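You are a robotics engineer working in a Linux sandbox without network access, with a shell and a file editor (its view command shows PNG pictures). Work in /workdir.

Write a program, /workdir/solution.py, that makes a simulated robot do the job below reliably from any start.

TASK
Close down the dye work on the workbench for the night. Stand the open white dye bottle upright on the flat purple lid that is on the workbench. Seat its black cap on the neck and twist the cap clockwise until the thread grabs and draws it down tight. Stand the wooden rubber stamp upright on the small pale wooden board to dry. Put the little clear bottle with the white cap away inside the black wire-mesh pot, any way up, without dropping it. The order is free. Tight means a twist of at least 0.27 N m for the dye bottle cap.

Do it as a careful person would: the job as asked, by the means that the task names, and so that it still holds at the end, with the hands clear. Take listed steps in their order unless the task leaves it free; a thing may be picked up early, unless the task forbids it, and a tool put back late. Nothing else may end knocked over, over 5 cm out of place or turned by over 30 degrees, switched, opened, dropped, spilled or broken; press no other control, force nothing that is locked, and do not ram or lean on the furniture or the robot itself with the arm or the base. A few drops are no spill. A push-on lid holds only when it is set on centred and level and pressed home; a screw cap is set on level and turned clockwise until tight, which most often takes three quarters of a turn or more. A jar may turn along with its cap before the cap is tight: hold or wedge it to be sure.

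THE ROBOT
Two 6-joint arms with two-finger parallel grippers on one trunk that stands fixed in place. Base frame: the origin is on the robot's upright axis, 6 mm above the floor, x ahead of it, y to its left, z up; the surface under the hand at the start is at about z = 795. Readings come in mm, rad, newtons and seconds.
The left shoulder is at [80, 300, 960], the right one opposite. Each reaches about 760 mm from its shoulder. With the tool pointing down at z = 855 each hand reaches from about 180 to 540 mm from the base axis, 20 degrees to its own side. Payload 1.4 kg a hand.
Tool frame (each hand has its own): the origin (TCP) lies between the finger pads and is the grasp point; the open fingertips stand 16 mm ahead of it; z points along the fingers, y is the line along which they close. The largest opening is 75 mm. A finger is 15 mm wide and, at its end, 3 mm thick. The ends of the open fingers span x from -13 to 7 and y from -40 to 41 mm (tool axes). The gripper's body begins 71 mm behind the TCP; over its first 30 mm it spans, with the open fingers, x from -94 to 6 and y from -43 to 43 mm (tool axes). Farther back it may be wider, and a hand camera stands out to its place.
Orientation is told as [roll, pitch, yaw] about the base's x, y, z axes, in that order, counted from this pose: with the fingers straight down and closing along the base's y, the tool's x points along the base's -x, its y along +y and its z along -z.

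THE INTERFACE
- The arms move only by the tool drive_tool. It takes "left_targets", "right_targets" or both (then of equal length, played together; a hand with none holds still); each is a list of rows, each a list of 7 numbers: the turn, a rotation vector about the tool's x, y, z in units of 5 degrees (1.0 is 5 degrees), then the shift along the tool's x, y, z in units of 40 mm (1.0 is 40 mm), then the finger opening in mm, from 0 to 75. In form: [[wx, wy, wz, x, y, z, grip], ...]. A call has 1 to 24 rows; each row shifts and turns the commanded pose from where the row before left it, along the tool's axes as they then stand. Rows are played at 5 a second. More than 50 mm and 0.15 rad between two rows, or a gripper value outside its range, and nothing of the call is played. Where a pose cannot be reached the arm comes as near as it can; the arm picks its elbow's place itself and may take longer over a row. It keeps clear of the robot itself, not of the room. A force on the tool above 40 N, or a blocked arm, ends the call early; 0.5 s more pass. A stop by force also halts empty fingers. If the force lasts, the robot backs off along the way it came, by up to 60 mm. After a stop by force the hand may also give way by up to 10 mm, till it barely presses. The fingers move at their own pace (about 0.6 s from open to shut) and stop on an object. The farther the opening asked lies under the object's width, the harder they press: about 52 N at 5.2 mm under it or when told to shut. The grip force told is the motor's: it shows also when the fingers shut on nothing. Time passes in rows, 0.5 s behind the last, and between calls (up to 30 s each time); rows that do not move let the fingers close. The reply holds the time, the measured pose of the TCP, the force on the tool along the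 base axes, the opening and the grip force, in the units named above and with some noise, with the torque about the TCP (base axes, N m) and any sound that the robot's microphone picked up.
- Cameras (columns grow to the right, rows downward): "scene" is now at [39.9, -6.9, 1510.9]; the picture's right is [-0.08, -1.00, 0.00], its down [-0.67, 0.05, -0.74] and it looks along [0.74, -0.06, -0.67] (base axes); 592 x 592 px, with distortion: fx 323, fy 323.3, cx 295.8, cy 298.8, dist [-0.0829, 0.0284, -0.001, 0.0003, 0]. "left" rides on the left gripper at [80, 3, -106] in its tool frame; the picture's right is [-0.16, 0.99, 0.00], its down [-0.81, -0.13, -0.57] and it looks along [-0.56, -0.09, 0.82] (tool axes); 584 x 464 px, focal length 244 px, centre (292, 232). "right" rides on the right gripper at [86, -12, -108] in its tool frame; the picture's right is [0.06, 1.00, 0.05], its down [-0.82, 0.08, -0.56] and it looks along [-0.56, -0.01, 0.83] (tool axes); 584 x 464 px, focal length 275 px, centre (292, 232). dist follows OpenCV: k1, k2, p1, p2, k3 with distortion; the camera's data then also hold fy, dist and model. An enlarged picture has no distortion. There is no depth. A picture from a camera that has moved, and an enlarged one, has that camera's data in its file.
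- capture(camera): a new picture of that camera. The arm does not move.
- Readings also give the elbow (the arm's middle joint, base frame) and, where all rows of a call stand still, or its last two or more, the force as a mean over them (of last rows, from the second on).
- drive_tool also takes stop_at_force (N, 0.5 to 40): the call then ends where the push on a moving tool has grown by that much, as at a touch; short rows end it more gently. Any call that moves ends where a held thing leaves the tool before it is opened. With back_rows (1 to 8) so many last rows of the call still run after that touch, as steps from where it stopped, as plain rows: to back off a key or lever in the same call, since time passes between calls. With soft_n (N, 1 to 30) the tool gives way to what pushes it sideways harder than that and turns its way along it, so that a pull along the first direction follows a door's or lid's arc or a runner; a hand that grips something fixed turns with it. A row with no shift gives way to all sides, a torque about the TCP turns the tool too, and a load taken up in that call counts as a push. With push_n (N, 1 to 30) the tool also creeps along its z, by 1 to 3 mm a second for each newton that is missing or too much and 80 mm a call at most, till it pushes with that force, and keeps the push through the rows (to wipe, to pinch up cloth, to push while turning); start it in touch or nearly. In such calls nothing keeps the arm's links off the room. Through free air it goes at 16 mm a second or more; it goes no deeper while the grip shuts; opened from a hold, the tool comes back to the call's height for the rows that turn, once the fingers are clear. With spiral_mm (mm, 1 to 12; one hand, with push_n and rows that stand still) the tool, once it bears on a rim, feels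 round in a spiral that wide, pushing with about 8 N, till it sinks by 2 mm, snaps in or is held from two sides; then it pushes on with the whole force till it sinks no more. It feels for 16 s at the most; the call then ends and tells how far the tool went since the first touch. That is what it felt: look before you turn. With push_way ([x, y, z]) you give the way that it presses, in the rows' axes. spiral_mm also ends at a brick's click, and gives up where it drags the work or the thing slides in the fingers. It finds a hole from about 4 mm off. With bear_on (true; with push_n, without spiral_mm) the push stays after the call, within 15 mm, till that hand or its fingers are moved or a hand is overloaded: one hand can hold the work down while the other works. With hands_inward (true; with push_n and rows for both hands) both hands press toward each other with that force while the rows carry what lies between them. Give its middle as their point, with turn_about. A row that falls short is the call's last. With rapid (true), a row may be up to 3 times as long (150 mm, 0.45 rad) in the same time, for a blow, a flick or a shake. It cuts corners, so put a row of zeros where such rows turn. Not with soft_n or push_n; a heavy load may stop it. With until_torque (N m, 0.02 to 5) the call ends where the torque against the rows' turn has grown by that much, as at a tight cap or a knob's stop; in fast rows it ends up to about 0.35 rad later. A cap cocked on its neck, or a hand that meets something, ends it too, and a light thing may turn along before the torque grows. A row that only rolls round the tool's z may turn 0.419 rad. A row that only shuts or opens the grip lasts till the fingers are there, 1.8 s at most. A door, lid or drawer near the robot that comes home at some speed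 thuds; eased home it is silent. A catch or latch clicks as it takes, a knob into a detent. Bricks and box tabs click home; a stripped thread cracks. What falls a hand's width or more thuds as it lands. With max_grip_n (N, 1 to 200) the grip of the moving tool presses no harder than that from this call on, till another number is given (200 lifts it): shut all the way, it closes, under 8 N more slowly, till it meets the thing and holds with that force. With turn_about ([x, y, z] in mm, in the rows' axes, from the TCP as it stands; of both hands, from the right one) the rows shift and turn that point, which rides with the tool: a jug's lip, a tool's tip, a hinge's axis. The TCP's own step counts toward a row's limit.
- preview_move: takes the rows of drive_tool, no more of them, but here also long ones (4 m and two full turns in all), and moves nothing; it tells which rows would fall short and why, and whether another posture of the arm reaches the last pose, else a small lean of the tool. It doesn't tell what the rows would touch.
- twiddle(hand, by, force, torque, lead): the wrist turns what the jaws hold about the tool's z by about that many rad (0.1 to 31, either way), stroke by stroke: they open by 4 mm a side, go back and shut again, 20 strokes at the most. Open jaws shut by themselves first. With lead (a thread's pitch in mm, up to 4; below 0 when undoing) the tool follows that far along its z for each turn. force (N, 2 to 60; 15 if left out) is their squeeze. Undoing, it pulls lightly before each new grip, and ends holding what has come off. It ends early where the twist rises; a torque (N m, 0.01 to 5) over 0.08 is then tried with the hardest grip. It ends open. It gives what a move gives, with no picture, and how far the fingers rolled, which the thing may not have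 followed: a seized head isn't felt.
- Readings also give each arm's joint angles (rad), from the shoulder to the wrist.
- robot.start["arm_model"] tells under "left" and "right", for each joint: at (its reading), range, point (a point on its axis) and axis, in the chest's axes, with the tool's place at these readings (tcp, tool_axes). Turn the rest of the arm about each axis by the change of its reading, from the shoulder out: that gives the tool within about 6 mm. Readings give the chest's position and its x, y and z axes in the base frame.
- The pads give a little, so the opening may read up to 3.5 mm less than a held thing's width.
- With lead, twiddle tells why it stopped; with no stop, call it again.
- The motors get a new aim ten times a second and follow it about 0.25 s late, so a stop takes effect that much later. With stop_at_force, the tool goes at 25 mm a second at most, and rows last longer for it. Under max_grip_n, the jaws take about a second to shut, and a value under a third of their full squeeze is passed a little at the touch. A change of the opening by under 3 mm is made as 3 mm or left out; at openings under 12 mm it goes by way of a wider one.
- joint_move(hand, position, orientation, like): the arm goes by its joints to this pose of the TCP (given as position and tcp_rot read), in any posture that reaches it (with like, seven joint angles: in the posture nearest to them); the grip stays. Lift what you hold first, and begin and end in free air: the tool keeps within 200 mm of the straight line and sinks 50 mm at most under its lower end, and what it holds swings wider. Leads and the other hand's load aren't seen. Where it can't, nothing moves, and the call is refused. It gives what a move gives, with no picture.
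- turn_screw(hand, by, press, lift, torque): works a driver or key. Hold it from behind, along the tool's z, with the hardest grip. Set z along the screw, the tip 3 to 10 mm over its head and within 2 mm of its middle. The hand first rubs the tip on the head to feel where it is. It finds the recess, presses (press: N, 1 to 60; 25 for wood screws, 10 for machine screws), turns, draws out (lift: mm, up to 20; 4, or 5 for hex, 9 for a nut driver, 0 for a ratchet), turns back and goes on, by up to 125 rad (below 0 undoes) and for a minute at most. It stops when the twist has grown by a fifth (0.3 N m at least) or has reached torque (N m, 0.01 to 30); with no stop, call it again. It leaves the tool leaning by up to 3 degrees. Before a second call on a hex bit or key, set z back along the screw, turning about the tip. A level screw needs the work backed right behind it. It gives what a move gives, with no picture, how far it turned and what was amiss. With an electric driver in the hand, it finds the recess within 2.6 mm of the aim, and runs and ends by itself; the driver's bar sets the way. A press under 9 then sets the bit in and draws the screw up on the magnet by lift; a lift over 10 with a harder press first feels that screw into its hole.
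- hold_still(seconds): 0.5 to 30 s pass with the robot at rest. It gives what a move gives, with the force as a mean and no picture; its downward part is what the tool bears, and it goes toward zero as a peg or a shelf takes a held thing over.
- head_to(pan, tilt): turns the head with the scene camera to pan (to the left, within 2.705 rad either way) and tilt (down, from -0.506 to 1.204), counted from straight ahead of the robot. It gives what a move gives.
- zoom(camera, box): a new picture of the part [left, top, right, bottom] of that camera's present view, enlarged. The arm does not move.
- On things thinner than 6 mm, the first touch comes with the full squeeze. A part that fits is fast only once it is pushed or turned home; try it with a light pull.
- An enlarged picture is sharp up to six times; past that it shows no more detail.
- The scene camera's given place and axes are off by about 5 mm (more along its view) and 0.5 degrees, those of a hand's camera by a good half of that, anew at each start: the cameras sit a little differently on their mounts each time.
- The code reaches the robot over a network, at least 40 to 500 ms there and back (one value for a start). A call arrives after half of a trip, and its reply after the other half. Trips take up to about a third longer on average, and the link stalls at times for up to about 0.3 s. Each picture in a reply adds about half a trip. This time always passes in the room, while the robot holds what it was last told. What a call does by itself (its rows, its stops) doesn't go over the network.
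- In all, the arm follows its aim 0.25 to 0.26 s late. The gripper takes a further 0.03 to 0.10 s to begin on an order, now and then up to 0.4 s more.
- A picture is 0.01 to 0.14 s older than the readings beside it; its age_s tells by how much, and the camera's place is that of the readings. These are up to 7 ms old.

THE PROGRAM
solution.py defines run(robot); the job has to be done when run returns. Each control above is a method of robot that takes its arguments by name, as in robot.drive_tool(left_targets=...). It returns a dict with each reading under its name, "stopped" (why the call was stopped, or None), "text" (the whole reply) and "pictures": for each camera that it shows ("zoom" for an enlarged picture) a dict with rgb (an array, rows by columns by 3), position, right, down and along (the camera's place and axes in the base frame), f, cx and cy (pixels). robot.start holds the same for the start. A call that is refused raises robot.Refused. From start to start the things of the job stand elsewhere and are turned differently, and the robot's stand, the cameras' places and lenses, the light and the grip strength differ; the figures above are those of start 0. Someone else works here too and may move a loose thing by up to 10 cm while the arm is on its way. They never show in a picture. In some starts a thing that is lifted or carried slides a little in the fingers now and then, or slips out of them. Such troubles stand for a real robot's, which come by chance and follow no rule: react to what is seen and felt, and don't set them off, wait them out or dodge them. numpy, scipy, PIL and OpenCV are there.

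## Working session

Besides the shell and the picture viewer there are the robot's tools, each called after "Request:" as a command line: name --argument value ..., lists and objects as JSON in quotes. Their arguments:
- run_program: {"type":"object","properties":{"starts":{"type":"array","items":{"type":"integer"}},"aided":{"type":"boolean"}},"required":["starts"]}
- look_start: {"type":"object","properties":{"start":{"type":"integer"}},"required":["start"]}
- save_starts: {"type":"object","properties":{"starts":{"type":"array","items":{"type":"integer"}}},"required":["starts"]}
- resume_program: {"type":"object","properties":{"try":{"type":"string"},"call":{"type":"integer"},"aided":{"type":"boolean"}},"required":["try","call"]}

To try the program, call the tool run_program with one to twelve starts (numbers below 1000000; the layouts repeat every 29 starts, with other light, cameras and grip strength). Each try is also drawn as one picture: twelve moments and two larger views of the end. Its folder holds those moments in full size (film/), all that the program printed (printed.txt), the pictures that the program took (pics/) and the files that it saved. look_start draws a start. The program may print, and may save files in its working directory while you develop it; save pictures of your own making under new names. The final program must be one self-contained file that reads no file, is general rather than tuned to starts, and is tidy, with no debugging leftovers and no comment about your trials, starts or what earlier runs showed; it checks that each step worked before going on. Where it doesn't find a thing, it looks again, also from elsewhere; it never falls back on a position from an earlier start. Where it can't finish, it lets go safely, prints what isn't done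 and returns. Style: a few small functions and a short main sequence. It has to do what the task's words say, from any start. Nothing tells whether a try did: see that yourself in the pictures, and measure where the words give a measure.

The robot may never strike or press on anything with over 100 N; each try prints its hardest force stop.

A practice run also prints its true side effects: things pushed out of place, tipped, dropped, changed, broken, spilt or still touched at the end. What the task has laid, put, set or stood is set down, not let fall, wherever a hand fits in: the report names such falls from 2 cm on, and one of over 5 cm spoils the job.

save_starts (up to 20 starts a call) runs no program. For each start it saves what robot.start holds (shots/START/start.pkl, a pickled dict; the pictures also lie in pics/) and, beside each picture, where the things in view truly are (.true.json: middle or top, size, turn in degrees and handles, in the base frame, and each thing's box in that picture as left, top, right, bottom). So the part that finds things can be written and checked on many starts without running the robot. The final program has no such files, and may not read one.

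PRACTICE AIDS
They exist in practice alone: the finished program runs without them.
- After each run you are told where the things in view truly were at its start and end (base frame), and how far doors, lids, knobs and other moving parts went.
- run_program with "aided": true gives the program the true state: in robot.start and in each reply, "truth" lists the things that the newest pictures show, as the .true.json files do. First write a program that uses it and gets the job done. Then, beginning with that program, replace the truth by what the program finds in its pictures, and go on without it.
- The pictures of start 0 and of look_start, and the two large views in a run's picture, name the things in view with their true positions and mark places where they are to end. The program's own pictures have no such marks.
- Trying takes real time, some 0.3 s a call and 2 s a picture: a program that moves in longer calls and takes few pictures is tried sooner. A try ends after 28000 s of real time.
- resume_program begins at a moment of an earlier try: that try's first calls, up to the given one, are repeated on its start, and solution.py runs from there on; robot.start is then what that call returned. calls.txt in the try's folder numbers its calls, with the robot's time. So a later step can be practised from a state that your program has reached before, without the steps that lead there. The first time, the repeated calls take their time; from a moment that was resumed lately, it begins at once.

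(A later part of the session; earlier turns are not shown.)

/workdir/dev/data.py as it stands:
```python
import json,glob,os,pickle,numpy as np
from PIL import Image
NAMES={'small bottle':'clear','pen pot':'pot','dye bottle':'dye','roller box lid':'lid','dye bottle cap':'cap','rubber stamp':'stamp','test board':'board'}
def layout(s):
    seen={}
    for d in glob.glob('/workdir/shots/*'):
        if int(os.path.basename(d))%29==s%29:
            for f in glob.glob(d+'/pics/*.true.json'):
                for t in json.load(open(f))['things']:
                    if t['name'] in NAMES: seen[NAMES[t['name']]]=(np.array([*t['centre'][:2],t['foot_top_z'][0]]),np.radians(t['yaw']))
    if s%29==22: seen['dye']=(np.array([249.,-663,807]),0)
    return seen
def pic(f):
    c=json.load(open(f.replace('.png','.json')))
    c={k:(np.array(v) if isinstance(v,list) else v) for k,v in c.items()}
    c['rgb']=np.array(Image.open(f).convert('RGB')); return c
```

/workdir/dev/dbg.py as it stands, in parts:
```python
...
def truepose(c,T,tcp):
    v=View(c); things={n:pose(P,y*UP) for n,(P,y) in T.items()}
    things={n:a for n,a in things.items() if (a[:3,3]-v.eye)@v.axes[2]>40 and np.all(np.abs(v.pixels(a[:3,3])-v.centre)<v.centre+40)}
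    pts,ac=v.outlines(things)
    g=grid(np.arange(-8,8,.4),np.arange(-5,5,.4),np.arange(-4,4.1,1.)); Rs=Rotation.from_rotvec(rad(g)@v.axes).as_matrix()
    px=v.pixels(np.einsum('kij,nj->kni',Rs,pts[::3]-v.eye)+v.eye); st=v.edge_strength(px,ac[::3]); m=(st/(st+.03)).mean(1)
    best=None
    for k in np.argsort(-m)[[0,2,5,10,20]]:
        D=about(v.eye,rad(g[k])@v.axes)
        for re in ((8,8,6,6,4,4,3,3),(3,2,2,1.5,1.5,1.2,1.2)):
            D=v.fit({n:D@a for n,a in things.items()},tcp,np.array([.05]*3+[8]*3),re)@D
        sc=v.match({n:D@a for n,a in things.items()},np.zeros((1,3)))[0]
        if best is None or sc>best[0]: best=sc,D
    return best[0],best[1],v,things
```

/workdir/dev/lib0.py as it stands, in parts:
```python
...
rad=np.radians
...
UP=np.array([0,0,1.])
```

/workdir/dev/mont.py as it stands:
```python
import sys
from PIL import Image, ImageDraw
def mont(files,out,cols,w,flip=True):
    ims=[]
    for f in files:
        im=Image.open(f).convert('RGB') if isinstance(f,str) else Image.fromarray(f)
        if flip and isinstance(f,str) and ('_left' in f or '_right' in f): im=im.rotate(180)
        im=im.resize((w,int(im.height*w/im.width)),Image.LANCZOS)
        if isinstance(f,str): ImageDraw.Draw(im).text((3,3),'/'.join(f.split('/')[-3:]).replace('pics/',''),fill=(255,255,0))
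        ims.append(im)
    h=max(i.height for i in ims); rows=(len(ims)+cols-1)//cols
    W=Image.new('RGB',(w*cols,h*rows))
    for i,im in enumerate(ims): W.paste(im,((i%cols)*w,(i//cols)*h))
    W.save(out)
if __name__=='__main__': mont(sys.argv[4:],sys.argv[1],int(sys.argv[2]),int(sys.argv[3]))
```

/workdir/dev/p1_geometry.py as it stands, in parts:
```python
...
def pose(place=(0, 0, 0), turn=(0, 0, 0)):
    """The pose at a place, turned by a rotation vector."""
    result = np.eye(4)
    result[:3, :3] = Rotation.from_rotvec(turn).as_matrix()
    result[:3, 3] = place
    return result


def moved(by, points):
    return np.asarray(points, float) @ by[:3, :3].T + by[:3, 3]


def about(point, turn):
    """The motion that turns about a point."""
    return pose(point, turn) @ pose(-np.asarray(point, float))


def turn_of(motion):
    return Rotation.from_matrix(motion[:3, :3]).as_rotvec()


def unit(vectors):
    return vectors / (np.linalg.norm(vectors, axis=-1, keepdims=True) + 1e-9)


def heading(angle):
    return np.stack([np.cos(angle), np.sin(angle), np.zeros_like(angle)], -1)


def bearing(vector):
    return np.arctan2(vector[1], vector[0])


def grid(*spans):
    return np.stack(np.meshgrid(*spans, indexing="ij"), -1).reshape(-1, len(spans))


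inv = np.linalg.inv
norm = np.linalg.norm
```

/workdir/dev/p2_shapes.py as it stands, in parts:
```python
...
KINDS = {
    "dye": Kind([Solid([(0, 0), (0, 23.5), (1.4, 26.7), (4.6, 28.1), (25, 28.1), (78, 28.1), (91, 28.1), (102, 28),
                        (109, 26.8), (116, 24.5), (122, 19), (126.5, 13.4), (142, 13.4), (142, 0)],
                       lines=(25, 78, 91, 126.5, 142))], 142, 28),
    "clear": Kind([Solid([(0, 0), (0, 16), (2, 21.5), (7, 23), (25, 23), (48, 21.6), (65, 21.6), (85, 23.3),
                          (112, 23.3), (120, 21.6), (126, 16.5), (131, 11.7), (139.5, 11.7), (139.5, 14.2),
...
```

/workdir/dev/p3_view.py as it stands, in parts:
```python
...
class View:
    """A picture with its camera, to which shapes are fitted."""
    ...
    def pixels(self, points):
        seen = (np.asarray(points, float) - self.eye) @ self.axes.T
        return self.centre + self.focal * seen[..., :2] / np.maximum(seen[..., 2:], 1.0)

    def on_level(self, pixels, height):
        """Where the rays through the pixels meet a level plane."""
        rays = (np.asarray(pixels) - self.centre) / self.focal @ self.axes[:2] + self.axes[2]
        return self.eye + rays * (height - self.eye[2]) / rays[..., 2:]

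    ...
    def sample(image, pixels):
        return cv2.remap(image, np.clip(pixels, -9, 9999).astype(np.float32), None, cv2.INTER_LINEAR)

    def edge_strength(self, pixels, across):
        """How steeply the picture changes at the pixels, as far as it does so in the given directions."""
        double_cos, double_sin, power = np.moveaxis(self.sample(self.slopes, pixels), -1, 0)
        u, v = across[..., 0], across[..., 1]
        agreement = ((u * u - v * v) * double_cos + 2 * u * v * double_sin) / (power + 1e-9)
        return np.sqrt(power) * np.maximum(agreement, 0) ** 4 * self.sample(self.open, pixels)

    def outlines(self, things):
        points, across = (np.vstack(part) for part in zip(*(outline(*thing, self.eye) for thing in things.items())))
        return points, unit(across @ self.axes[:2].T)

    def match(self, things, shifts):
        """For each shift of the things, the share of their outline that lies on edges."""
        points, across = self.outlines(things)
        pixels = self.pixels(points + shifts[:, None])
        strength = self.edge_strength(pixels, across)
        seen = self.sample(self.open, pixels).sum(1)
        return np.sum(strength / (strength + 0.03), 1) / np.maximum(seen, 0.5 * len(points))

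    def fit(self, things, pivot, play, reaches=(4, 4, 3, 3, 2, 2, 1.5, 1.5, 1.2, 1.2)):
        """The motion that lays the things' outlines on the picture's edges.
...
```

View /tmp/m.png

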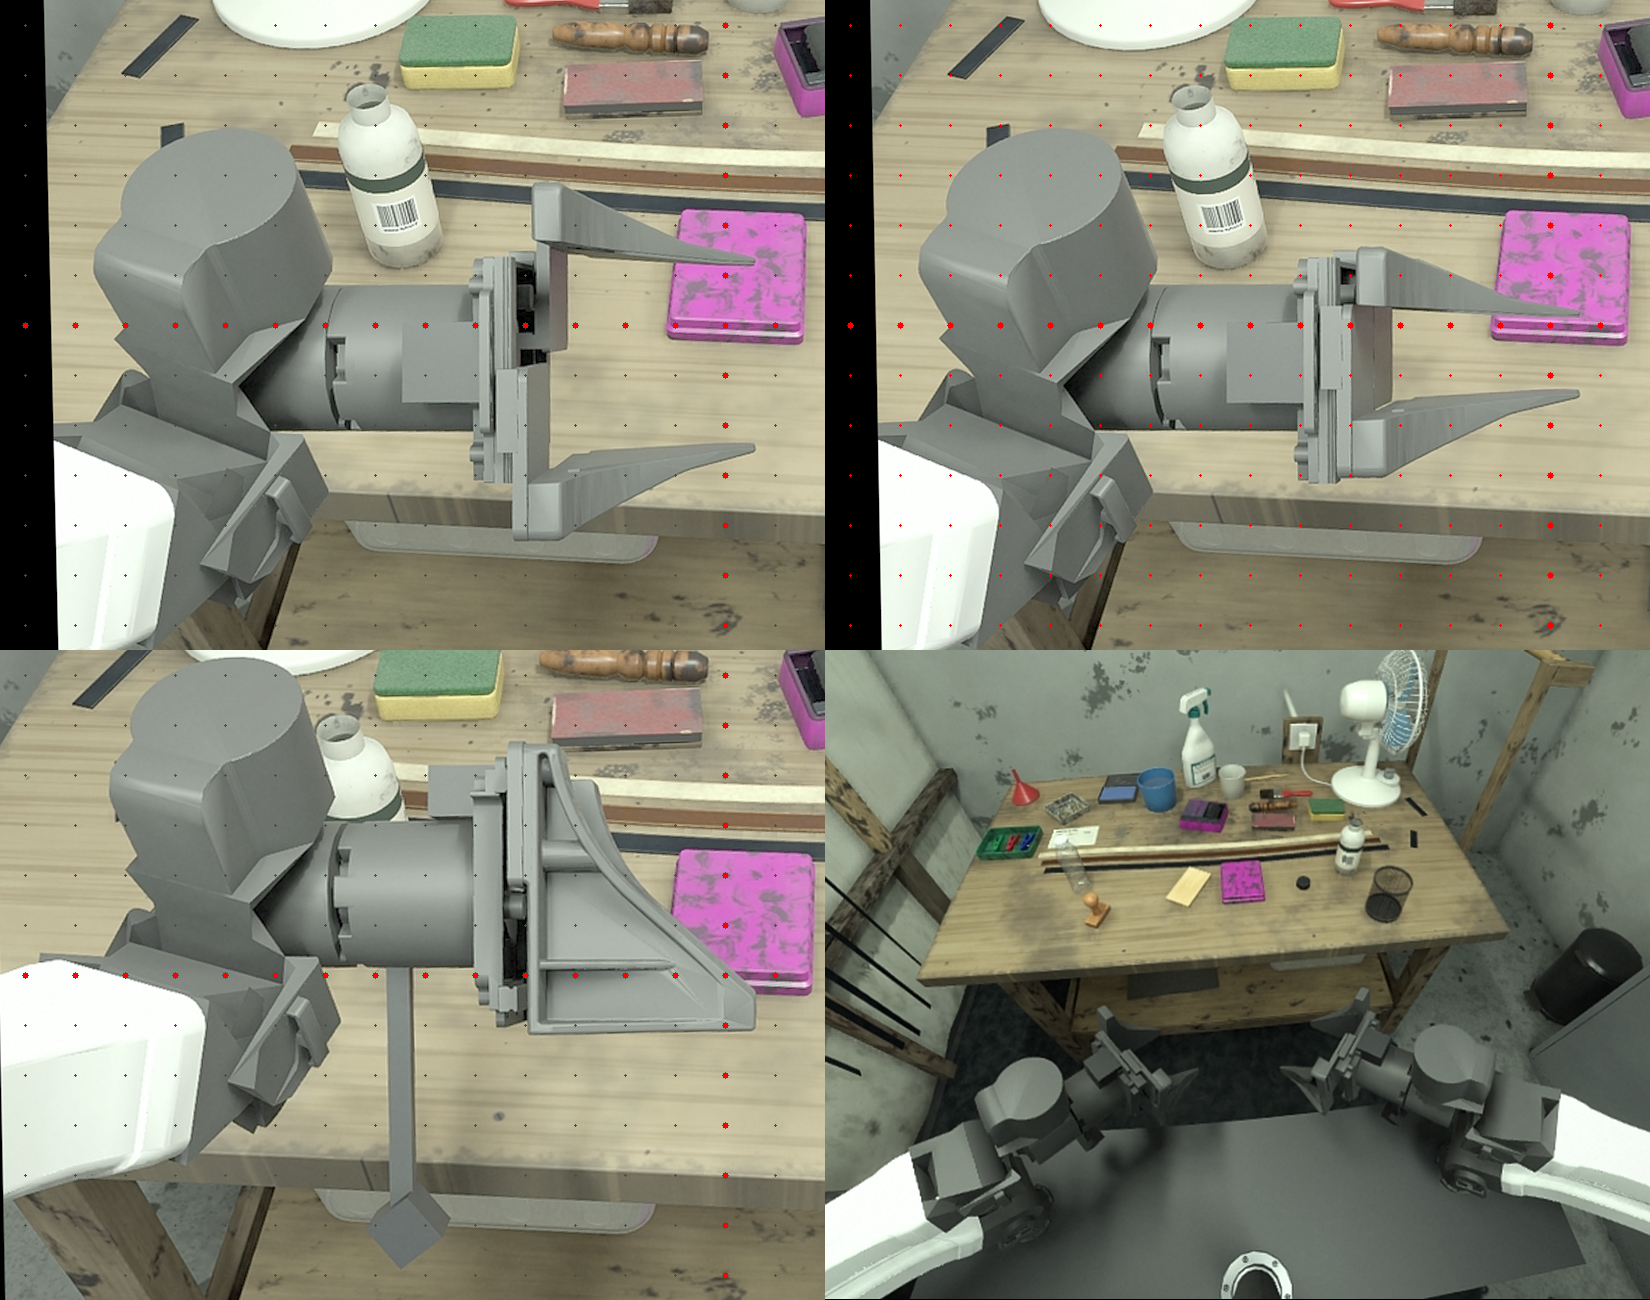

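```bash
cd /workdir/dev; cat > t6.py <<'EOF'
from dbg import *
def top_view(tiles, level):
    eye=tiles[0].eye; ahead=heading(bearing(tiles[0].axes[2])); right=np.cross(ahead,UP)
    u,v=np.meshgrid(np.arange(1400)-699.5,1149.5-np.arange(860))
    pts=eye*[1,1,0]+level*UP+u[...,None]*right+v[...,None]*ahead
    rgb=np.zeros((860,1400,3),np.uint8)
    for t in tiles:
        px=t.pixels(pts); ok=t.sample(t.open,px)>.999; rgb[ok]=t.sample(t.rgb,px)[ok]
    return View(dict(rgb=rgb,position=eye,right=right,down=-ahead,along=-UP,f=eye[2]-level,cx=700,cy=1150))
B=dict(lid=(19,40),board=(9,27),cap=(12,13),pot=(5,33),stamp=(62,13),dye=(108,18),clear=(151,12))
F={n:[] for n in B}; ims=[]
for d in sorted(glob.glob('../runs/007_*')):
    T=layout(int(d.split('start')[1]))
    v=top_view([View(pic(f)) for f in sorted(glob.glob(d+'/pics/*zoom.png'))[:3]],800)
    wood=np.median(v.shade[480:700,350:1050].reshape(-1,3),0); l=v.shade-wood
    f=np.dstack([l.mean(-1),l[...,2]-l[...,0],l[...,1]-(l[...,0]+l[...,2])/2])
    for n,(P,y) in T.items():
        at=pose(P,y*UP); sh=grid(np.arange(-32,32,1.),np.arange(-22,22,1.),[0]); m=v.match({n:at},sh); P=P+sh[m.argmax()]
        g=grid(np.arange(-40,40,2.),np.arange(-40,40,2.),[0]); g=g[norm(g,axis=1)<B[n][1]]
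        F[n].append(np.r_[np.median(v.sample(f,v.pixels(P+g+B[n][0]*UP)[None])[0],0),m.max()])
    if len(ims)<4: ims+= [v.rgb,np.clip(128+f*[150,300,300],0,255).astype(np.uint8)]
    print(d[-8:],(np.exp(wood)-25).round(),np.percentile(f[560:700,350:1050].reshape(-1,3),[25,75],axis=0).T.ravel())
for n in F: print(n,np.min(F[n],0),np.mean(F[n],0),np.max(F[n],0))
mont(ims,'/tmp/m.png',2,900)
EOF
python3 t6.py
```

```text
_start14 [113.  95.  91.] [-0.29  0.2  -0.15  0.04  0.01  0.04]
_start15 [142. 135. 118.] [-0.31  0.04 -0.01  0.12 -0.02  0.02]
_start19 [126. 130. 140.] [-0.43  0.25 -0.01  0.02 -0.    0.02]
7_start2 [141. 125.  95.] [-0.1   0.04 -0.01  0.03 -0.    0.01]
_start22 [134. 124. 116.] [-0.35  0.14  0.1   0.12  0.01  0.02]
_start25 [167. 142. 119.] [-0.28  0.07 -0.01  0.25 -0.02  0.02]
_start29 [170. 152. 111.] [-0.1   0.05 -0.    0.08 -0.02  0.02]
7_start3 [162. 151. 112.] [-0.05  0.05 -0.01  0.02  0.    0.01]
7_start7 [158. 137. 108.] [-0.14  0.05 -0.    0.06 -0.    0.02]
7_start8 [157. 133. 112.] [-0.37  0.06  0.    0.07  0.    0.02]
lid [-0.1  -0.06 -0.85  0.34] [-0.04  0.12 -0.6   0.66] [0.04 0.23 0.   0.8 ]
board [-0.05 -0.3   0.    0.1 ] [ 0.31 -0.08  0.03  0.66] [0.54 0.12 0.07 0.8 ]
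cap [-0.8   0.01 -0.06  0.26] [-0.69  0.29 -0.04  0.81] [-0.43  0.36  0.01  0.9 ]
pot [-0.9  -0.04 -0.06  0.12] [-0.45  0.19 -0.02  0.58] [0.56 0.29 0.03 0.76]
stamp [ 0.02 -0.65 -0.01  0.14] [ 0.11 -0.34  0.04  0.54] [0.24 0.12 0.09 0.66]
dye [ 0.39 -0.03 -0.03  0.54] [ 0.47  0.18 -0.01  0.69] [0.63 0.28 0.02 0.79]
clear [ 0.49 -0.05 -0.08  0.38] [ 0.56  0.22 -0.03  0.52] [0.73 0.35 0.04 0.6 ]
```

View /tmp/m.png

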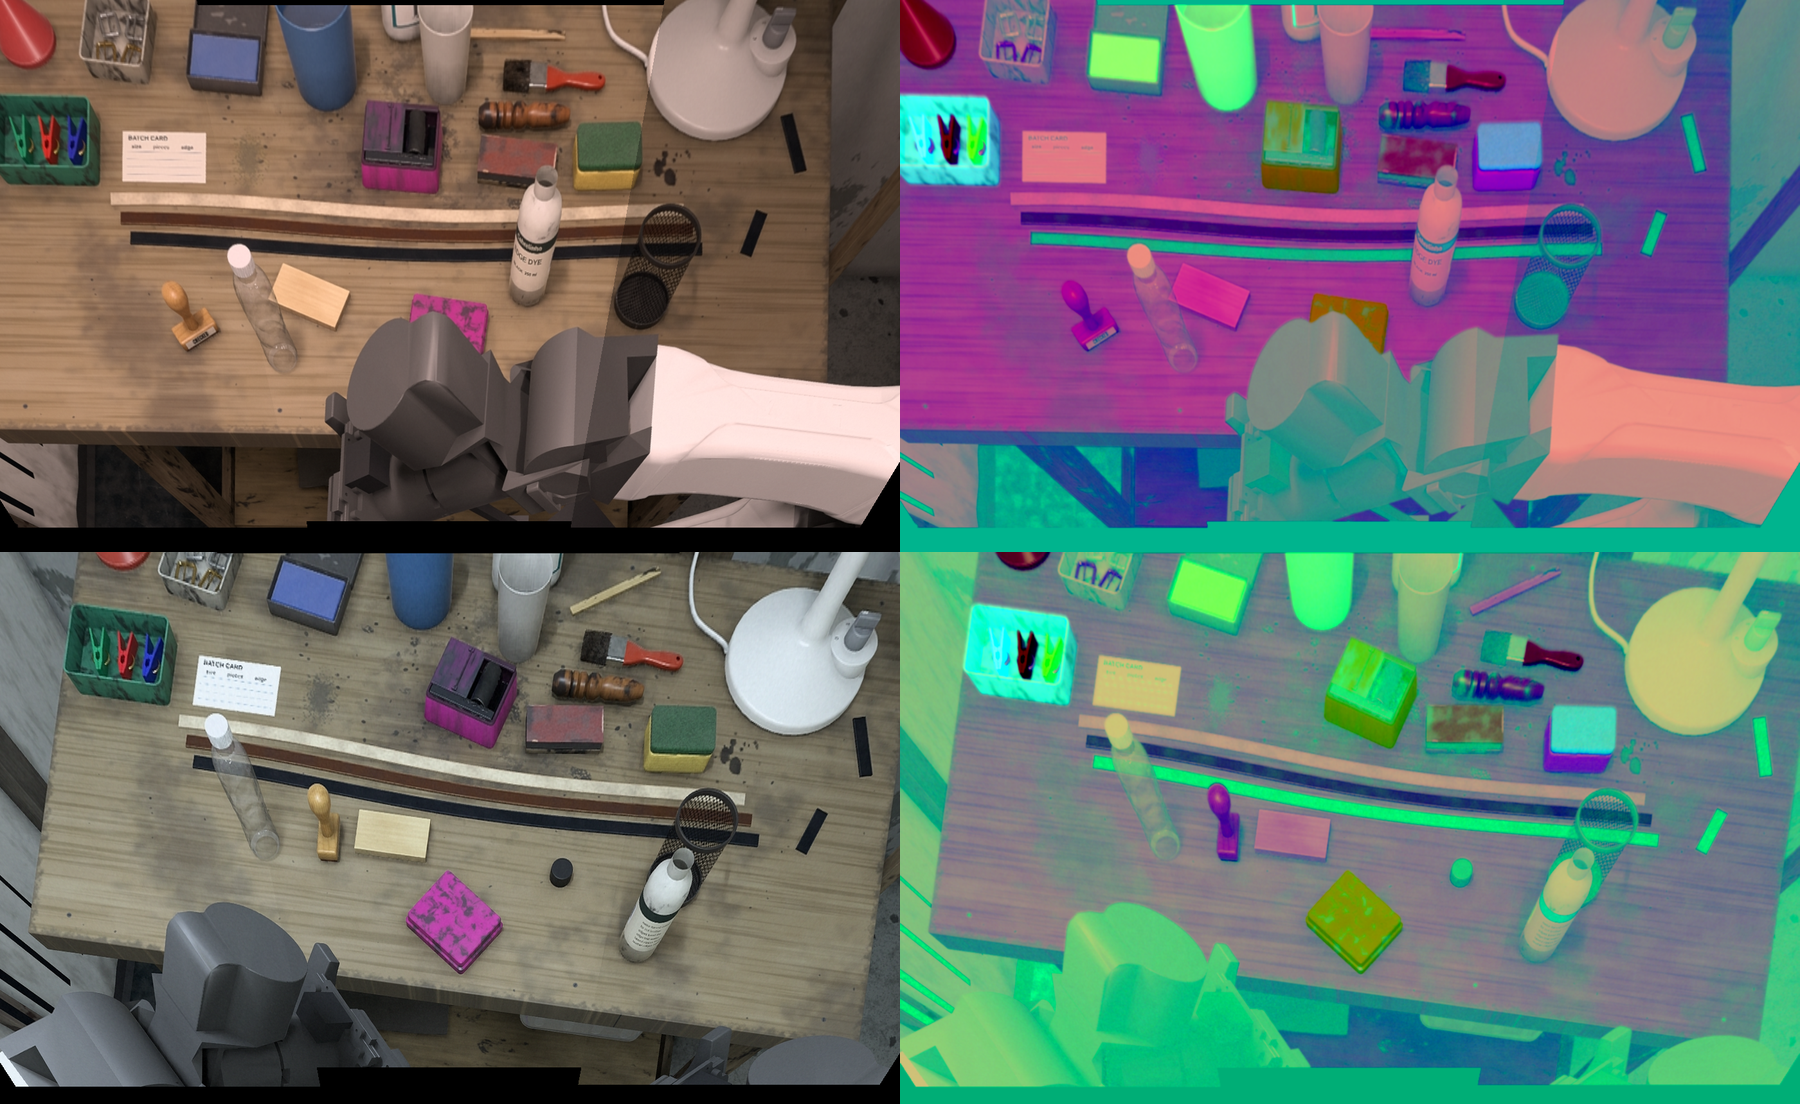

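```bash
cd /workdir/dev; cat > p4_survey.py <<'EOF'
from p3_view import *  #dev


# -------------------------------------------------------------------- survey

def disc(radius, height, rim=False):
    ring = heading(np.arange(24) * np.pi / 12) * radius
    return (ring if rim else np.vstack([ring, ring[::2] * 0.6, ring[::6] * 0.2])) + height * UP


# Each thing's colour, the points that show it from above, and the turn after which it looks the same.
BADGES = {"dye": ("white", disc(18, 108), 0), "clear": ("white", disc(11, 151), 0), "cap": ("dark", disc(13, 10), 0),
          "pot": ("dark", disc(39, 95, rim=True), 0), "stamp": ("orange", disc(12, 60), np.pi),
          "lid": ("purple", disc(40, 19), np.pi), "board": ("pale", disc(25, 9), np.pi)}
STANDING = np.array([1e-4, 1e-4, 0.1, 12, 12, 12])
STILL = np.zeros((1, 3))


def top_view(tiles, level):
    """Joins pictures of the head camera into one that looks straight down, 1 px a mm at that level."""
    eye, ahead = tiles[0].eye, heading(bearing(tiles[0].axes[2]))
    camera = dict(position=eye, right=np.cross(ahead, UP), down=-ahead, along=-UP, f=eye[2] - level, cx=750, cy=1150)
    rgb, filled = np.zeros((860, 1500, 3)), np.zeros((860, 1500), bool)
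    points = View(dict(camera, rgb=rgb[:9, :9])).on_level(np.indices(filled.shape)[::-1].transpose(1, 2, 0), level)
    for tile in tiles:
        pixels = tile.pixels(points)
        part, inside = tile.sample(tile.rgb, pixels), tile.sample(tile.open, pixels) > 0.999
        shared = inside & filled
        rgb[inside] = part[inside] * (rgb[shared].sum(0) + 1) / (part[shared].sum(0) + 1)
        filled |= inside
    view = View(dict(camera, rgb=rgb))
    view.open = cv2.erode(filled.astype(np.float32), np.ones((7, 7)))
    return view


def colours(view):
    """Masks of the colours in a top view, judged against the bench's wood."""
    shade = view.shade[view.open > 0]
    warmth = shade[:, 0] - shade[:, 2]
    low, high = np.percentile(warmth, [50, 90])
    red, green, blue = np.moveaxis(view.shade - np.median(shade[(warmth > low) & (warmth < high)], 0), -1, 0)
    light, cool, tint = (red + green + blue) / 3, blue - red, green - (red + blue) / 2
    masks = {"white": (light > 0.15) & (cool > 0.08), "dark": (light < -0.3) & (cool > 0.05), "purple": tint < -0.25,
             "orange": (light > -0.3) & (cool < -0.13), "pale": (light > 0.1) & (cool < 0.12) & (tint > -0.1),
             "wood": (light > -0.5) & (light < 0.2) & (np.abs(cool - 0.02) < 0.2) & (np.abs(tint) < 0.1)}
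    return {name: mask * view.open for name, mask in masks.items()}


def best_fit(view, name, places, yaws, tries=4):
    """The best match and pose of an upright thing near one of the places."""
    cells = np.unique(np.floor(places[:, :2] / 50), axis=0, return_inverse=True)[1].ravel()
    starts = []
    for cell in np.unique(cells):
        group = places[cells == cell]
        middle = group.mean(0)
        scores = np.array([view.match({name: pose(middle, yaw * UP)}, group - middle) for yaw in yaws])
        turn, place = np.unravel_index(scores.argmax(), scores.shape)
        starts.append((scores.max(), pose(group[place], yaws[turn] * UP)))
    starts.sort(key=lambda start: -start[0])
    fits = [view.fit({name: at}, at[:3, 3], STANDING) @ at for _, at in starts[:tries]]
    return max([(view.match({name: at}, STILL)[0], at) for at in fits] + [(0, None)], key=lambda fit: fit[0])


def search(view, masks, name, places):
    """The best match and pose of a thing among the places that show its colour."""
    colour, badge, period = BADGES[name]
    for points, share in ((badge[:24:6], 0.45), (badge, 0.7)):
        shown = [view.sample(masks[colour], view.pixels(part[:, None] + points)).mean(1)
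                 for part in np.array_split(places, len(places) // 20000 + 1) if len(part)]
        places = places[np.concatenate(shown + [[]]) > share]
    return best_fit(view, name, places, np.arange(0, period + 0.01, rad(6))) if len(places) else (0, None)
EOF
cat > t7.py <<'EOF'
from dbg import *
from p4_survey import *
import time
for d in sorted(glob.glob('../runs/007_*')):
    T=layout(int(d.split('start')[1])); t=time.time()
    v=top_view([View(pic(f)) for f in sorted(glob.glob(d+'/pics/*zoom.png'))[:3]],795)
    M=colours(v)
    wood=cv2.morphologyEx(M['wood'].astype(np.uint8),cv2.MORPH_OPEN,np.ones((15,15)))
    c=max(cv2.findContours(wood,cv2.RETR_EXTERNAL,cv2.CHAIN_APPROX_SIMPLE)[0],key=cv2.contourArea)
    hull=cv2.fillConvexPoly(np.zeros_like(wood),cv2.convexHull(c),1)
    places=v.on_level(np.argwhere(hull[::2,::2])[:,::-1]*2.,795)
    places=places[np.minimum(norm(places[:,:2]-[60,300],axis=1),norm(places[:,:2]-[60,-300],axis=1))<830]
    out=''
    for n in KINDS:
        sc,at=search(v,M,n,places)
        if at is None: out+=f' {n} none'; continue
        sc2,_=search(v,M,n,places[norm(places[:,:2]-at[:2,3],axis=1)>45])
        e=norm((at[:3,3]-T[n][0])[:2]) if n in T else -1
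        out+=f' {n} {sc:.2f}/{sc2:.2f} e{e:.0f} z{at[2,3]-T["lid"][0][2]:.0f} |'
    print(d[-2:],out,round(time.time()-t,1))
EOF
python3 t7.py
```

```text
14  dye 0.69/0.23 e2 z3 | clear 0.57/0.28 e4 z8 | cap 0.45/0.39 e-1 z-3 | pot 0.75/0.23 e4 z2 | stamp 0.61/0.24 e13 z-4 | lid none board 0.72/0.38 e3 z8 | 8.6
15  dye 0.80/0.22 e5 z-2 | clear 0.58/0.26 e2 z4 | cap 0.90/0.34 e12 z-7 | pot 0.61/0.26 e5 z0 | stamp 0.67/0.23 e14 z-6 | lid 0.81/0.26 e6 z-1 | board 0.70/0.39 e9 z-1 | 6.6
19  dye 0.60/0.26 e10 z-3 | clear 0.60/0.20 e4 z5 | cap 0.47/0.41 e403 z-11 | pot 0.25/0.25 e584 z-2 | stamp 0.54/0.21 e17 z-9 | lid 0.35/0.00 e24 z-4 | board 0.67/0.37 e7 z0 | 7.1
t2  dye 0.75/0.28 e7 z-2 | clear 0.60/0.25 e6 z5 | cap 0.88/0.37 e12 z-7 | pot 0.63/0.23 e4 z0 | stamp 0.55/0.24 e18 z-8 | lid 0.75/0.40 e8 z1 | board 0.77/0.34 e6 z2 | 6.1
22  dye 0.56/0.28 e13 z-8 | clear 0.55/0.36 e8 z-8 | cap 0.44/0.38 e-1 z-15 | pot 0.25/0.23 e471 z-6 | stamp 0.21/0.20 e456 z-9 | lid none board 0.44/0.37 e474 z-19 | 6.8
25  dye 0.64/0.19 e1 z-7 | clear 0.60/0.22 e6 z-0 | cap 0.89/0.35 e1 z-5 | pot 0.70/0.26 e3 z-6 | stamp 0.56/0.30 e8 z-12 | lid 0.81/0.42 e2 z-8 | board 0.81/0.42 e2 z-3 | 6.2
29  dye 0.75/0.25 e8 z5 | clear 0.45/0.30 e7 z8 | cap 0.90/0.40 e11 z1 | pot 0.72/0.40 e4 z7 | stamp 0.57/0.31 e12 z1 | lid 0.80/0.00 e4 z9 | board 0.71/0.41 e8 z8 | 6.6
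t3  dye 0.71/0.21 e4 z-6 | clear 0.48/0.26 e2 z-6 | cap 0.90/0.39 e3 z-13 | pot 0.74/0.44 e8 z-3 | stamp 0.63/0.23 e2 z-7 | lid 0.79/0.35 e3 z-5 | board 0.77/0.40 e4 z-4 | 8.1
t7  dye 0.73/0.28 e16 z-2 | clear 0.47/0.26 e18 z5 | cap 0.87/0.36 e15 z-3 | pot 0.76/0.24 e17 z-1 | stamp 0.53/0.27 e16 z0 | lid 0.79/0.28 e16 z-3 | board 0.71/0.36 e17 z0 | 6.5
t8  dye 0.73/0.23 e9 z3 | clear 0.39/0.25 e12 z-6 | cap 0.88/0.41 e13 z-3 | pot 0.66/0.40 e7 z6 | stamp 0.61/0.26 e13 z-7 | lid 0.80/0.31 e6 z4 | board 0.73/0.41 e6 z9 | 6.0
```

```bash
cd /workdir/dev; cat > p5_hand.py <<'EOF'
from p4_survey import *  #dev


# --------------------------------------------------------------------- hands
# A stance is [x, y, z, yaw, lean]: the fingers close level, head along yaw and lean out from straight down.

FINGERS_DOWN = np.diag([-1.0, 1.0, -1.0, 1.0])
OPEN = 75.0


class Setback(Exception):
    """A step did not go as it should."""


def stance(place, yaw=0.0, lean=0.0):
    return np.array([*place, yaw, lean], float)


def raised(stances, by):
    return stances + np.multiply.outer(by, stance(UP))


def poses_of(stances):
    stances = np.atleast_2d(stances)
    poses = np.tile(np.eye(4), (len(stances), 1, 1))
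    poses[:, :3, :3] = Rotation.from_euler("ZY", stances[:, 3:] * [1, -1]).as_matrix()
    poses[:, :3, 3] = stances[:, :3]
    return poses @ FINGERS_DOWN


def finger(opening, side):
    """Points on the edges of a finger, in the tool's axes."""
    tip = np.array([[6, 0, 16], [6, 3, 16], [-9, 0, 16], [-9, 3, 16]])
    root = np.array([[6, 0, -64], [6, 26, -64], [-85, 0, -64], [-85, 26, -64]])
    return (np.linspace(tip, root, 5).reshape(-1, 3) + [0, opening / 2, 0]) * [1, side, 1]


PALM = grid(np.linspace(-94, 6, 5), np.linspace(-44, 44, 5), [-62, -97])
WRIST = np.vstack([grid([-15, -44], [-29, 0, 29], [-125, -155]), grid([0, -44], [-45, 0, 45], [-200, -240, -280])])


class Hand:
    """An arm with its gripper and camera. twist and shift take its read pose to its true one."""

    def __init__(self, robot, side):
        self.robot, self.side, self.reply = robot, side, robot.start
        axis, shoulder = np.array(robot.start["arm_model"][side]["point"][:2]) + robot.start["chest position"]
        self.base = np.array([*axis[:2], shoulder[2]])
        self.read = self.aim = self.reading()
        self.twist, self.shift = np.eye(4), np.zeros(3)
        self.grip = OPEN
        self.mount = inv(self.read) @ self.camera_pose(robot.start["pictures"][side])
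        inward = -np.sign(self.base[1]) * rad(50)
        self.rest = stance(self.base + 270 * heading(inward) + 5 * UP, inward, rad(72))

    def told(self, what):
        return np.array(self.reply[f"{self.side}_{what}"])

    def reading(self):
        return pose(self.told("position"), Rotation.from_euler("xyz", self.told("tcp_rot")).as_rotvec()) @ FINGERS_DOWN

    @staticmethod
    def camera_pose(picture):
        return np.vstack([np.column_stack([picture[k] for k in ("right", "down", "along", "position")]), [0, 0, 0, 1]])

    @property
    def at(self):
        return pose(self.shift) @ self.read @ self.twist

    @property
    def now(self):
        ahead = np.cross(self.at[:3, 1], UP)
        return stance(self.at[:3, 3], bearing(ahead), np.arctan2(self.at[:3, 2] @ ahead, -self.at[2, 2]))

    def correct(self, seen):
        """Takes note that the hand's camera saw the world displaced by that motion."""
        true = inv(seen) @ self.at
        self.twist = pose(turn=turn_of(inv(self.read) @ true))
        self.shift = true[:3, 3] - self.read[:3, 3]

    def view(self):
        """A new picture of the hand's camera, with the gripper masked out."""
        picture = self.robot.capture(camera=self.side)["pictures"][self.side]
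        read = self.camera_pose(picture) @ inv(self.mount)
        self.read = pose(read[:3, 3], turn_of(read))
        view = View(dict(picture, **dict(zip(("right", "down", "along", "position"), (self.at @ self.mount)[:3].T))))
        for part in (finger(self.told("opening"), 1), finger(self.told("opening"), -1), PALM):
            cv2.fillConvexPoly(view.open, cv2.convexHull(view.pixels(moved(self.at, part)).astype(np.int32)), 0)
        view.open = cv2.erode(view.open, np.ones((7, 7)))
        return view

    def body(self, opening):
        """Points on the hand and its camera, in the tool's axes."""
        camera = moved(self.mount, grid([-12, 12], [-12, 12], [-30, -5]))
        stalk = np.linspace(camera.mean(0), camera.mean(0) * [0, 0, 1], 5)
        return np.vstack([finger(opening, 1), finger(opening, -1), PALM, WRIST, camera, stalk])

    def joint_room(self, stances):
        """For each stance, roughly how many mm the arm has to spare before a joint's limit."""
        x, _, z, tcp = np.moveaxis((poses_of(stances) @ inv(self.twist))[:, :3], -1, 0)
        wrist = tcp - self.shift - 44 * x - 166 * z - self.base
        out = unit(wrist * [1, 1, 0])
        across = np.cross(UP, out)
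        pitch = np.arctan2(z[:, 2], np.sum(z * out, 1))
        far, high = np.sum(wrist * out, 1) - 20 - 74 * np.cos(pitch), wrist[:, 2] - 74 * np.sin(pitch)
        span = np.hypot(far, high)
        forearm = np.arctan2(high, far) - np.arccos(np.clip((252 ** 2 + span ** 2 - 264 ** 2) / (504 * span), -1, 1))
        roll = np.arccos(np.clip(np.sum(unit(np.cross(across, z)) * x, 1), -1, 1))
        angles = [1.53 - np.abs(forearm - pitch - 0.24), 1.4 - np.abs(np.arcsin(np.sum(z * across, 1))), 2.05 - roll]
        return np.min([516 - span, span - 60, *(200 * angle for angle in angles)], 0)

    def path(self, corners, pace=1.0):
        """Stances a row apart through the corners, on arcs round the arm's base."""
        polar = np.array([[np.hypot(*(s[:2] - self.base[:2])), bearing(s[:3] - self.base), *s[2:]] for s in corners])
        legs = []
        for a, b in zip(polar, polar[1:]):
            rows = max(norm((b - a)[:3] * [1, max(a[0], b[0]), 1]) / 36, norm((b - a)[3:]) / 0.11) / pace
            legs.append(np.linspace(a, b, int(rows) + 2)[1:])
        polar = np.vstack(legs)
        return np.column_stack([self.base[:2] + polar[:, :1] * heading(polar[:, 1])[:, :2], polar[:, 2:]])

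    def play(self, aims, **options):
        """Commands the read poses one after the other. Returns why the arm stopped short, if it did."""
        for first in range(0, len(aims), 24):
            rows = []
            for aim in aims[first:first + 24]:
                step, self.aim = inv(self.aim) @ aim, aim
                rows.append([*(turn_of(step) / rad(5)).tolist(), *(step[:3, 3] / 40).tolist(), float(self.grip)])
            self.reply = self.robot.drive_tool(**{f"{self.side}_targets": rows}, **options)
            self.read = self.reading()
            if self.reply["stopped"]:
                self.aim = self.read
                return self.reply["stopped"]
        return None

    def move(self, *corners, pace=1.0, **options):
        """Goes through the stances. Returns why the arm stopped short, if it did."""
        aims = pose(-self.shift) @ poses_of(np.vstack([self.now, self.path([self.now, *corners], pace)])) @ inv(self.twist)
        lead = inv(aims[0]) @ self.aim
        count = int(max(norm(lead[:3, 3]) / 10, norm(turn_of(lead)) / 0.035)) + 1
        aims = [*aims[1:], *[aims[-1]] * max(1, count + 1 - len(aims))]
        fades = np.clip(1 - np.arange(1, len(aims) + 1) / count, 0, 1)
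        return self.play([aim @ pose(lead[:3, 3] * fade, turn_of(lead) * fade) for aim, fade in zip(aims, fades)], **options)

    def nudge(self, shift=(0, 0, 0), turn=(0, 0, 0), rows=1, **options):
        """Shifts and turns the command along the base axes, whatever it stands at."""
        aims = [pose(np.multiply(shift, k)) @ about(self.aim[:3, 3], np.multiply(turn, k)) @ self.aim
                for k in np.arange(1, rows + 1) / rows]
        return self.play(aims, **options)

    def go(self, *corners, pace=1.0, within=None):
        """Goes through the stances in free air and, if asked, makes up for the joints' lag."""
        stopped = self.move(*corners, pace=pace)
        for _ in range(6 if within else 0):
            miss = corners[-1][:3] - self.now[:3]
            if stopped or norm(miss) < within or norm(self.aim[:3, 3] - self.read[:3, 3]) > 30:
                break
            stopped = self.nudge(miss * 0.9, rows=2)
        if stopped:
            raise Setback(f"the {self.side} arm was stopped: {stopped}")

    def jaws(self, opening, force=200):
        self.grip = opening
        self.play([self.aim] * 4, max_grip_n=force)
        return float(self.told("opening"))
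EOF
cat > devlog.py <<'EOF'


# dev logging
_LOG = open("log.txt", "w")
np.set_printoptions(precision=1, suppress=True, linewidth=220)
_SHORT = {'small bottle':'clear','pen pot':'pot','dye bottle':'dye','roller box lid':'lid','dye bottle cap':'cap','rubber stamp':'stamp','test board':'board'}
def log(*a):
    print(*[round(float(x), 2) if isinstance(x, (float, np.floating)) else x for x in a], file=_LOG, flush=True)
class Spy:
    def __init__(s, robot): s._r = robot; s.start = robot.start; s.Refused = robot.Refused; s.n = 0; s.truth = {}; s.shown = {}
    def __getattr__(s, name):
        def call(**k):
            r = getattr(s._r, name)(**k); s.n += 1
            for h in ('left', 'right'):
                if h + '_targets' in k or k.get('hand') == h:
                    o = {a: b for a, b in k.items() if not a.endswith('targets')}
                    extra = [l for l in r['text'].split('\n') if not l.startswith(('left_', 'right_', 'time', 'chest', 'head', 'left joints', 'right joints'))]
                    log(f"  #{s.n} t{r['time']} {h[0]} n{len(k.get(h + '_targets', []))}", np.array(r[h + '_position']), np.degrees(r[h + '_tcp_rot']), 'F', np.array(r[h + '_contact_force']), 'T', r[h + '_torque'], 'g', r[h + '_opening'], r[h + '_finger_force'], o or '', extra or '')
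            if name in ('capture', 'zoom'):
                news = []
                for t in r.get('truth') or []:
                    n = _SHORT.get(t['name'])
                    if n:
                        s.truth[n] = t; d = f"{n}{[int(x) for x in t['centre']]} y{t.get('yaw')} t{t.get('tilt')}"
                        if s.shown.get(n) != d: s.shown[n] = d; news.append(d)
                log(f"  #{s.n} {name} {k['camera']}", *news)
            return r
        return call
EOF
cat > build.py <<'EOF'
import sys,re
out=''
for f in sys.argv[1:]:
    out+=''.join(l for l in open('/workdir/dev/'+f) if '#dev' not in l)
open('/workdir/solution.py','w').write(out)
compile(out,'s','exec')
EOF
cat > exp1.py <<'EOF'

def calibrate(hand, things, level):
    b = bearing(np.mean([a[:3,3] for a in things.values()],0)-hand.base)
    hand.go(stance(hand.base*[1,1,0]+320*heading(b)+(level+240)*UP,b,rad(35)))
    v=hand.view()
    pts,ac=v.outlines(things)
    g=rad(grid(np.arange(-10,10,.5),np.arange(-8,8,.5),np.arange(-7.5,8,1.5)))@v.axes
    px=v.pixels(np.einsum('kij,nj->kni',Rotation.from_rotvec(g).as_matrix(),pts[::5]-v.eye)+v.eye); st=v.edge_strength(px,ac[::5]); m=(st/(st+.03)).mean(1)
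    D=about(v.eye,g[m.argmax()])
    for re in ((8,8,6,6,4,4,3,3),(3,2,2,1.5,1.5,1.2,1.2)):
        D=v.fit({n:D@a for n,a in things.items()},hand.at[:3,3],np.array([.05]*3+[8]*3),re)@D
    hand.correct(D); log('cal',v.match({n:D@a for n,a in things.items()},STILL)[0],np.degrees(turn_of(hand.twist)),hand.shift)
    hand.go(hand.rest)
def spot(v,n,at,span=21,tilt=.01):
    sh=grid(*[np.arange(-span,span+.1,1.5)]*2,np.arange(-span,span+.1,7.))@v.axes
    m=v.match({n:at},sh); at=pose(sh[m.argmax()])@at
    at=v.fit({n:at},moved(at,UP*KINDS[n].height/2),np.array([tilt,tilt,.03,5,5,5]))@at
    return v.match({n:at},STILL)[0],at
def look(hand,things,n):
    v=hand.view(); sc,at=spot(v,n,things[n]); d=moved(at,UP*KINDS[n].height/2)-moved(things[n],UP*KINDS[n].height/2)
    hand.correct(pose(d)); log('look',n,sc,d,hand.shift); return v
def run(robot):
    robot=Spy(robot); L,R=Hand(robot,'left'),Hand(robot,'right')
    for h in (L,R): h.go(raised(h.now,90),h.rest)
    robot.capture(camera='scene'); T=dict(robot.truth); T.update({_SHORT[t['name']]:t for t in robot.start['truth'] if t['name'] in _SHORT})
    things={n:pose([*t['centre'][:2],t['foot_top_z'][0]],rad(t['yaw'])*UP) for n,t in T.items()}
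    level=things['lid'][2,3]; P={n:a[:3,3] for n,a in things.items()}
    for h in (L,R): calibrate(h,things,level)
    b=bearing(P['dye']-R.base); g=stance(P['dye']+85*UP,b,rad(52)); pre=g+stance(-70*heading(b)+60*UP)
    R.go(raised(pre,80),pre); look(R,things,'dye'); R.go(g,pace=.5,within=2.5); R.view(); R.jaws(0,35); R.view()
    R.go(raised(g,50),pace=.4); R.view()
    b=bearing(P['lid']-R.base); g=stance(P['lid']+105*UP,b,rad(52))
    R.go(raised(g,30),pace=.5); look(R,things,'lid'); R.go(raised(g,14),pace=.3,within=2.5)
    for i in range(7):
        R.nudge([0,0,-4],rows=2)
        if i>=2: R.view()
    R.jaws(75); R.view(); R.go(g+stance(-70*heading(b)+60*UP),pace=.5)
    things['dye']=pose(P['lid']+20*UP); sc,things['dye']=spot(R.view(),'dye',things['dye']); log(sc,things['dye'][:3,3])
    b=bearing(P['cap']-R.base); g=stance(P['cap']+15*UP-4*heading(b),b,rad(40)); pre=g+stance(-15*heading(b)+50*UP)
    R.go(raised(pre,120)-stance(60*heading(b)),pre); R.jaws(55); look(R,things,'cap'); R.go(raised(g,12),pace=.4,within=2); look(R,things,'cap')
    R.go(g,pace=.2,within=1.5); R.view(); R.jaws(0,30); R.view(); R.go(raised(g,30),pace=.4); v=R.view()
    D=things['dye'][:3,3]; g=stance(D+65*UP,rad(-62),rad(70)); pre=g+stance(-80*heading(g[3])+40*UP)
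    L.go(raised(pre,80)-stance(60*heading(rad(-30))),pre); look(L,things,'dye'); L.go(g,pace=.5,within=2); L.view(); L.jaws(0); L.view()
    b=rad(60); g=stance(D+(142+15+12)*UP-4*heading(b),b,rad(40))
    R.go(raised(R.now,150),g-stance(50*heading(b)),pace=.6); R.go(g,pace=.3,within=2); R.view(); L.view()
    c=View(robot.capture(camera='scene')['pictures']['scene']); u,w=c.pixels(D+130*UP).astype(int).tolist()
    robot.zoom(camera='scene',box=[u-70,w-70,u+70,w+70])
    log('STATE',[[np.round(turn_of(h.twist),4).tolist(),h.shift.round(1).tolist(),h.aim[:3,3].round(2).tolist(),np.round(turn_of(h.aim),4).tolist()] for h in (L,R)],D.tolist())
EOF
python3 build.py p1_geometry.py p2_shapes.py p3_view.py p4_survey.py p5_hand.py devlog.py exp1.py
```

```text
(no output)
```

Request:
run_program --starts '[0]' --aided true

```text
start 0: the program ran to its end; ended at 82 s after 71 calls; force stops 0; side effects: bench box lid was pushed out of place; dye bottle is still touched; dye bottle/cap is still touched; picture: runs/009_start0/film.png
truly, at the start (base frame, mm): small bottle middle [729.0, 253.0, 869.0], turned -104.0 degrees; pen pot middle [593.0, -400.0, 843.0], turned -153.0 degrees; dye bottle middle [655.0, -167.0, 865.0], turned 178.0 degrees; roller box lid middle [549.0, -62.0, 804.0], turned 80.0 degrees; rubber stamp middle [566.0, 117.0, 833.0], turned -135.0 degrees; test board middle [693.0, 32.0, 799.0], turned -10.0 degrees; dye bottle cap middle [581.0, -191.0, 802.0], turned 19.0 degrees; bottle cap middle [729.0, 253.0, 940.0], turned -104.0 degrees; 19 mm leather strap middle [745.0, -77.0, 796.0], its own corners [[716.0, -205.0, 796.0], [718.0, -516.0, 796.0], [809.0, 359.0, 796.0], [742.0, 41.0, 796.0]], 100% lying open
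truly, at the end (base frame, mm): small bottle middle [729.0, 253.0, 869.0], turned -104.0 degrees; pen pot middle [593.0, -400.0, 843.0], turned -153.0 degrees; dye bottle middle [534.0, -57.0, 885.0], turned -169.0 degrees; roller box lid middle [518.0, -21.0, 804.0], turned 67.0 degrees; test board middle [693.0, 32.0, 799.0], turned -10.0 degrees; dye bottle cap middle [562.0, -66.0, 982.0], turned 67.0 degrees; 19 mm leather strap middle [745.0, -77.0, 796.0], its own corners [[716.0, -205.0, 796.0], [718.0, -516.0, 796.0], [809.0, 359.0, 796.0], [742.0, 41.0, 796.0]], 100% lying open; 19 mm leather strap middle [777.0, -65.0, 796.0], its own corners [[745.0, -219.0, 796.0], [749.0, -504.0, 796.0], [840.0, 371.0, 796.0], [821.0, 372.0, 796.0]], 100% lying open; 19 mm leather strap middle [808.0, -54.0, 796.0], its own corners [[773.0, -233.0, 796.0], [780.0, -493.0, 796.0], [870.0, 383.0, 796.0], [851.0, 384.0, 796.0]], 100% lying open; bottle cap middle [729.0, 253.0, 940.0], turned -104.0 degrees; roller box middle [900.0, -64.0, 810.0], turned -88.0 degrees; dye roller middle [902.0, -87.0, 816.0], turned to -0.0 degrees (shut 0.0, open 360.0); sanding block middle [853.0, -239.0, 803.0], turned 78.0 degrees; roller box flap middle [907.0, -40.0, 825.0], turned to -0.0 degrees (shut 0.0, open 115.0); wooden edge slicker middle [920.0, -256.0, 807.0], turned 86.0 degrees
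truly, parts that move: dye roller turns from 0 (shut) to 360 (open) degrees: -0 at the start, -0 to -0 on the way, -0 at the end; roller box flap turns from 0 (shut) to 115 (open) degrees: -0 at the start, -0 to -0 on the way, -0 at the end
```

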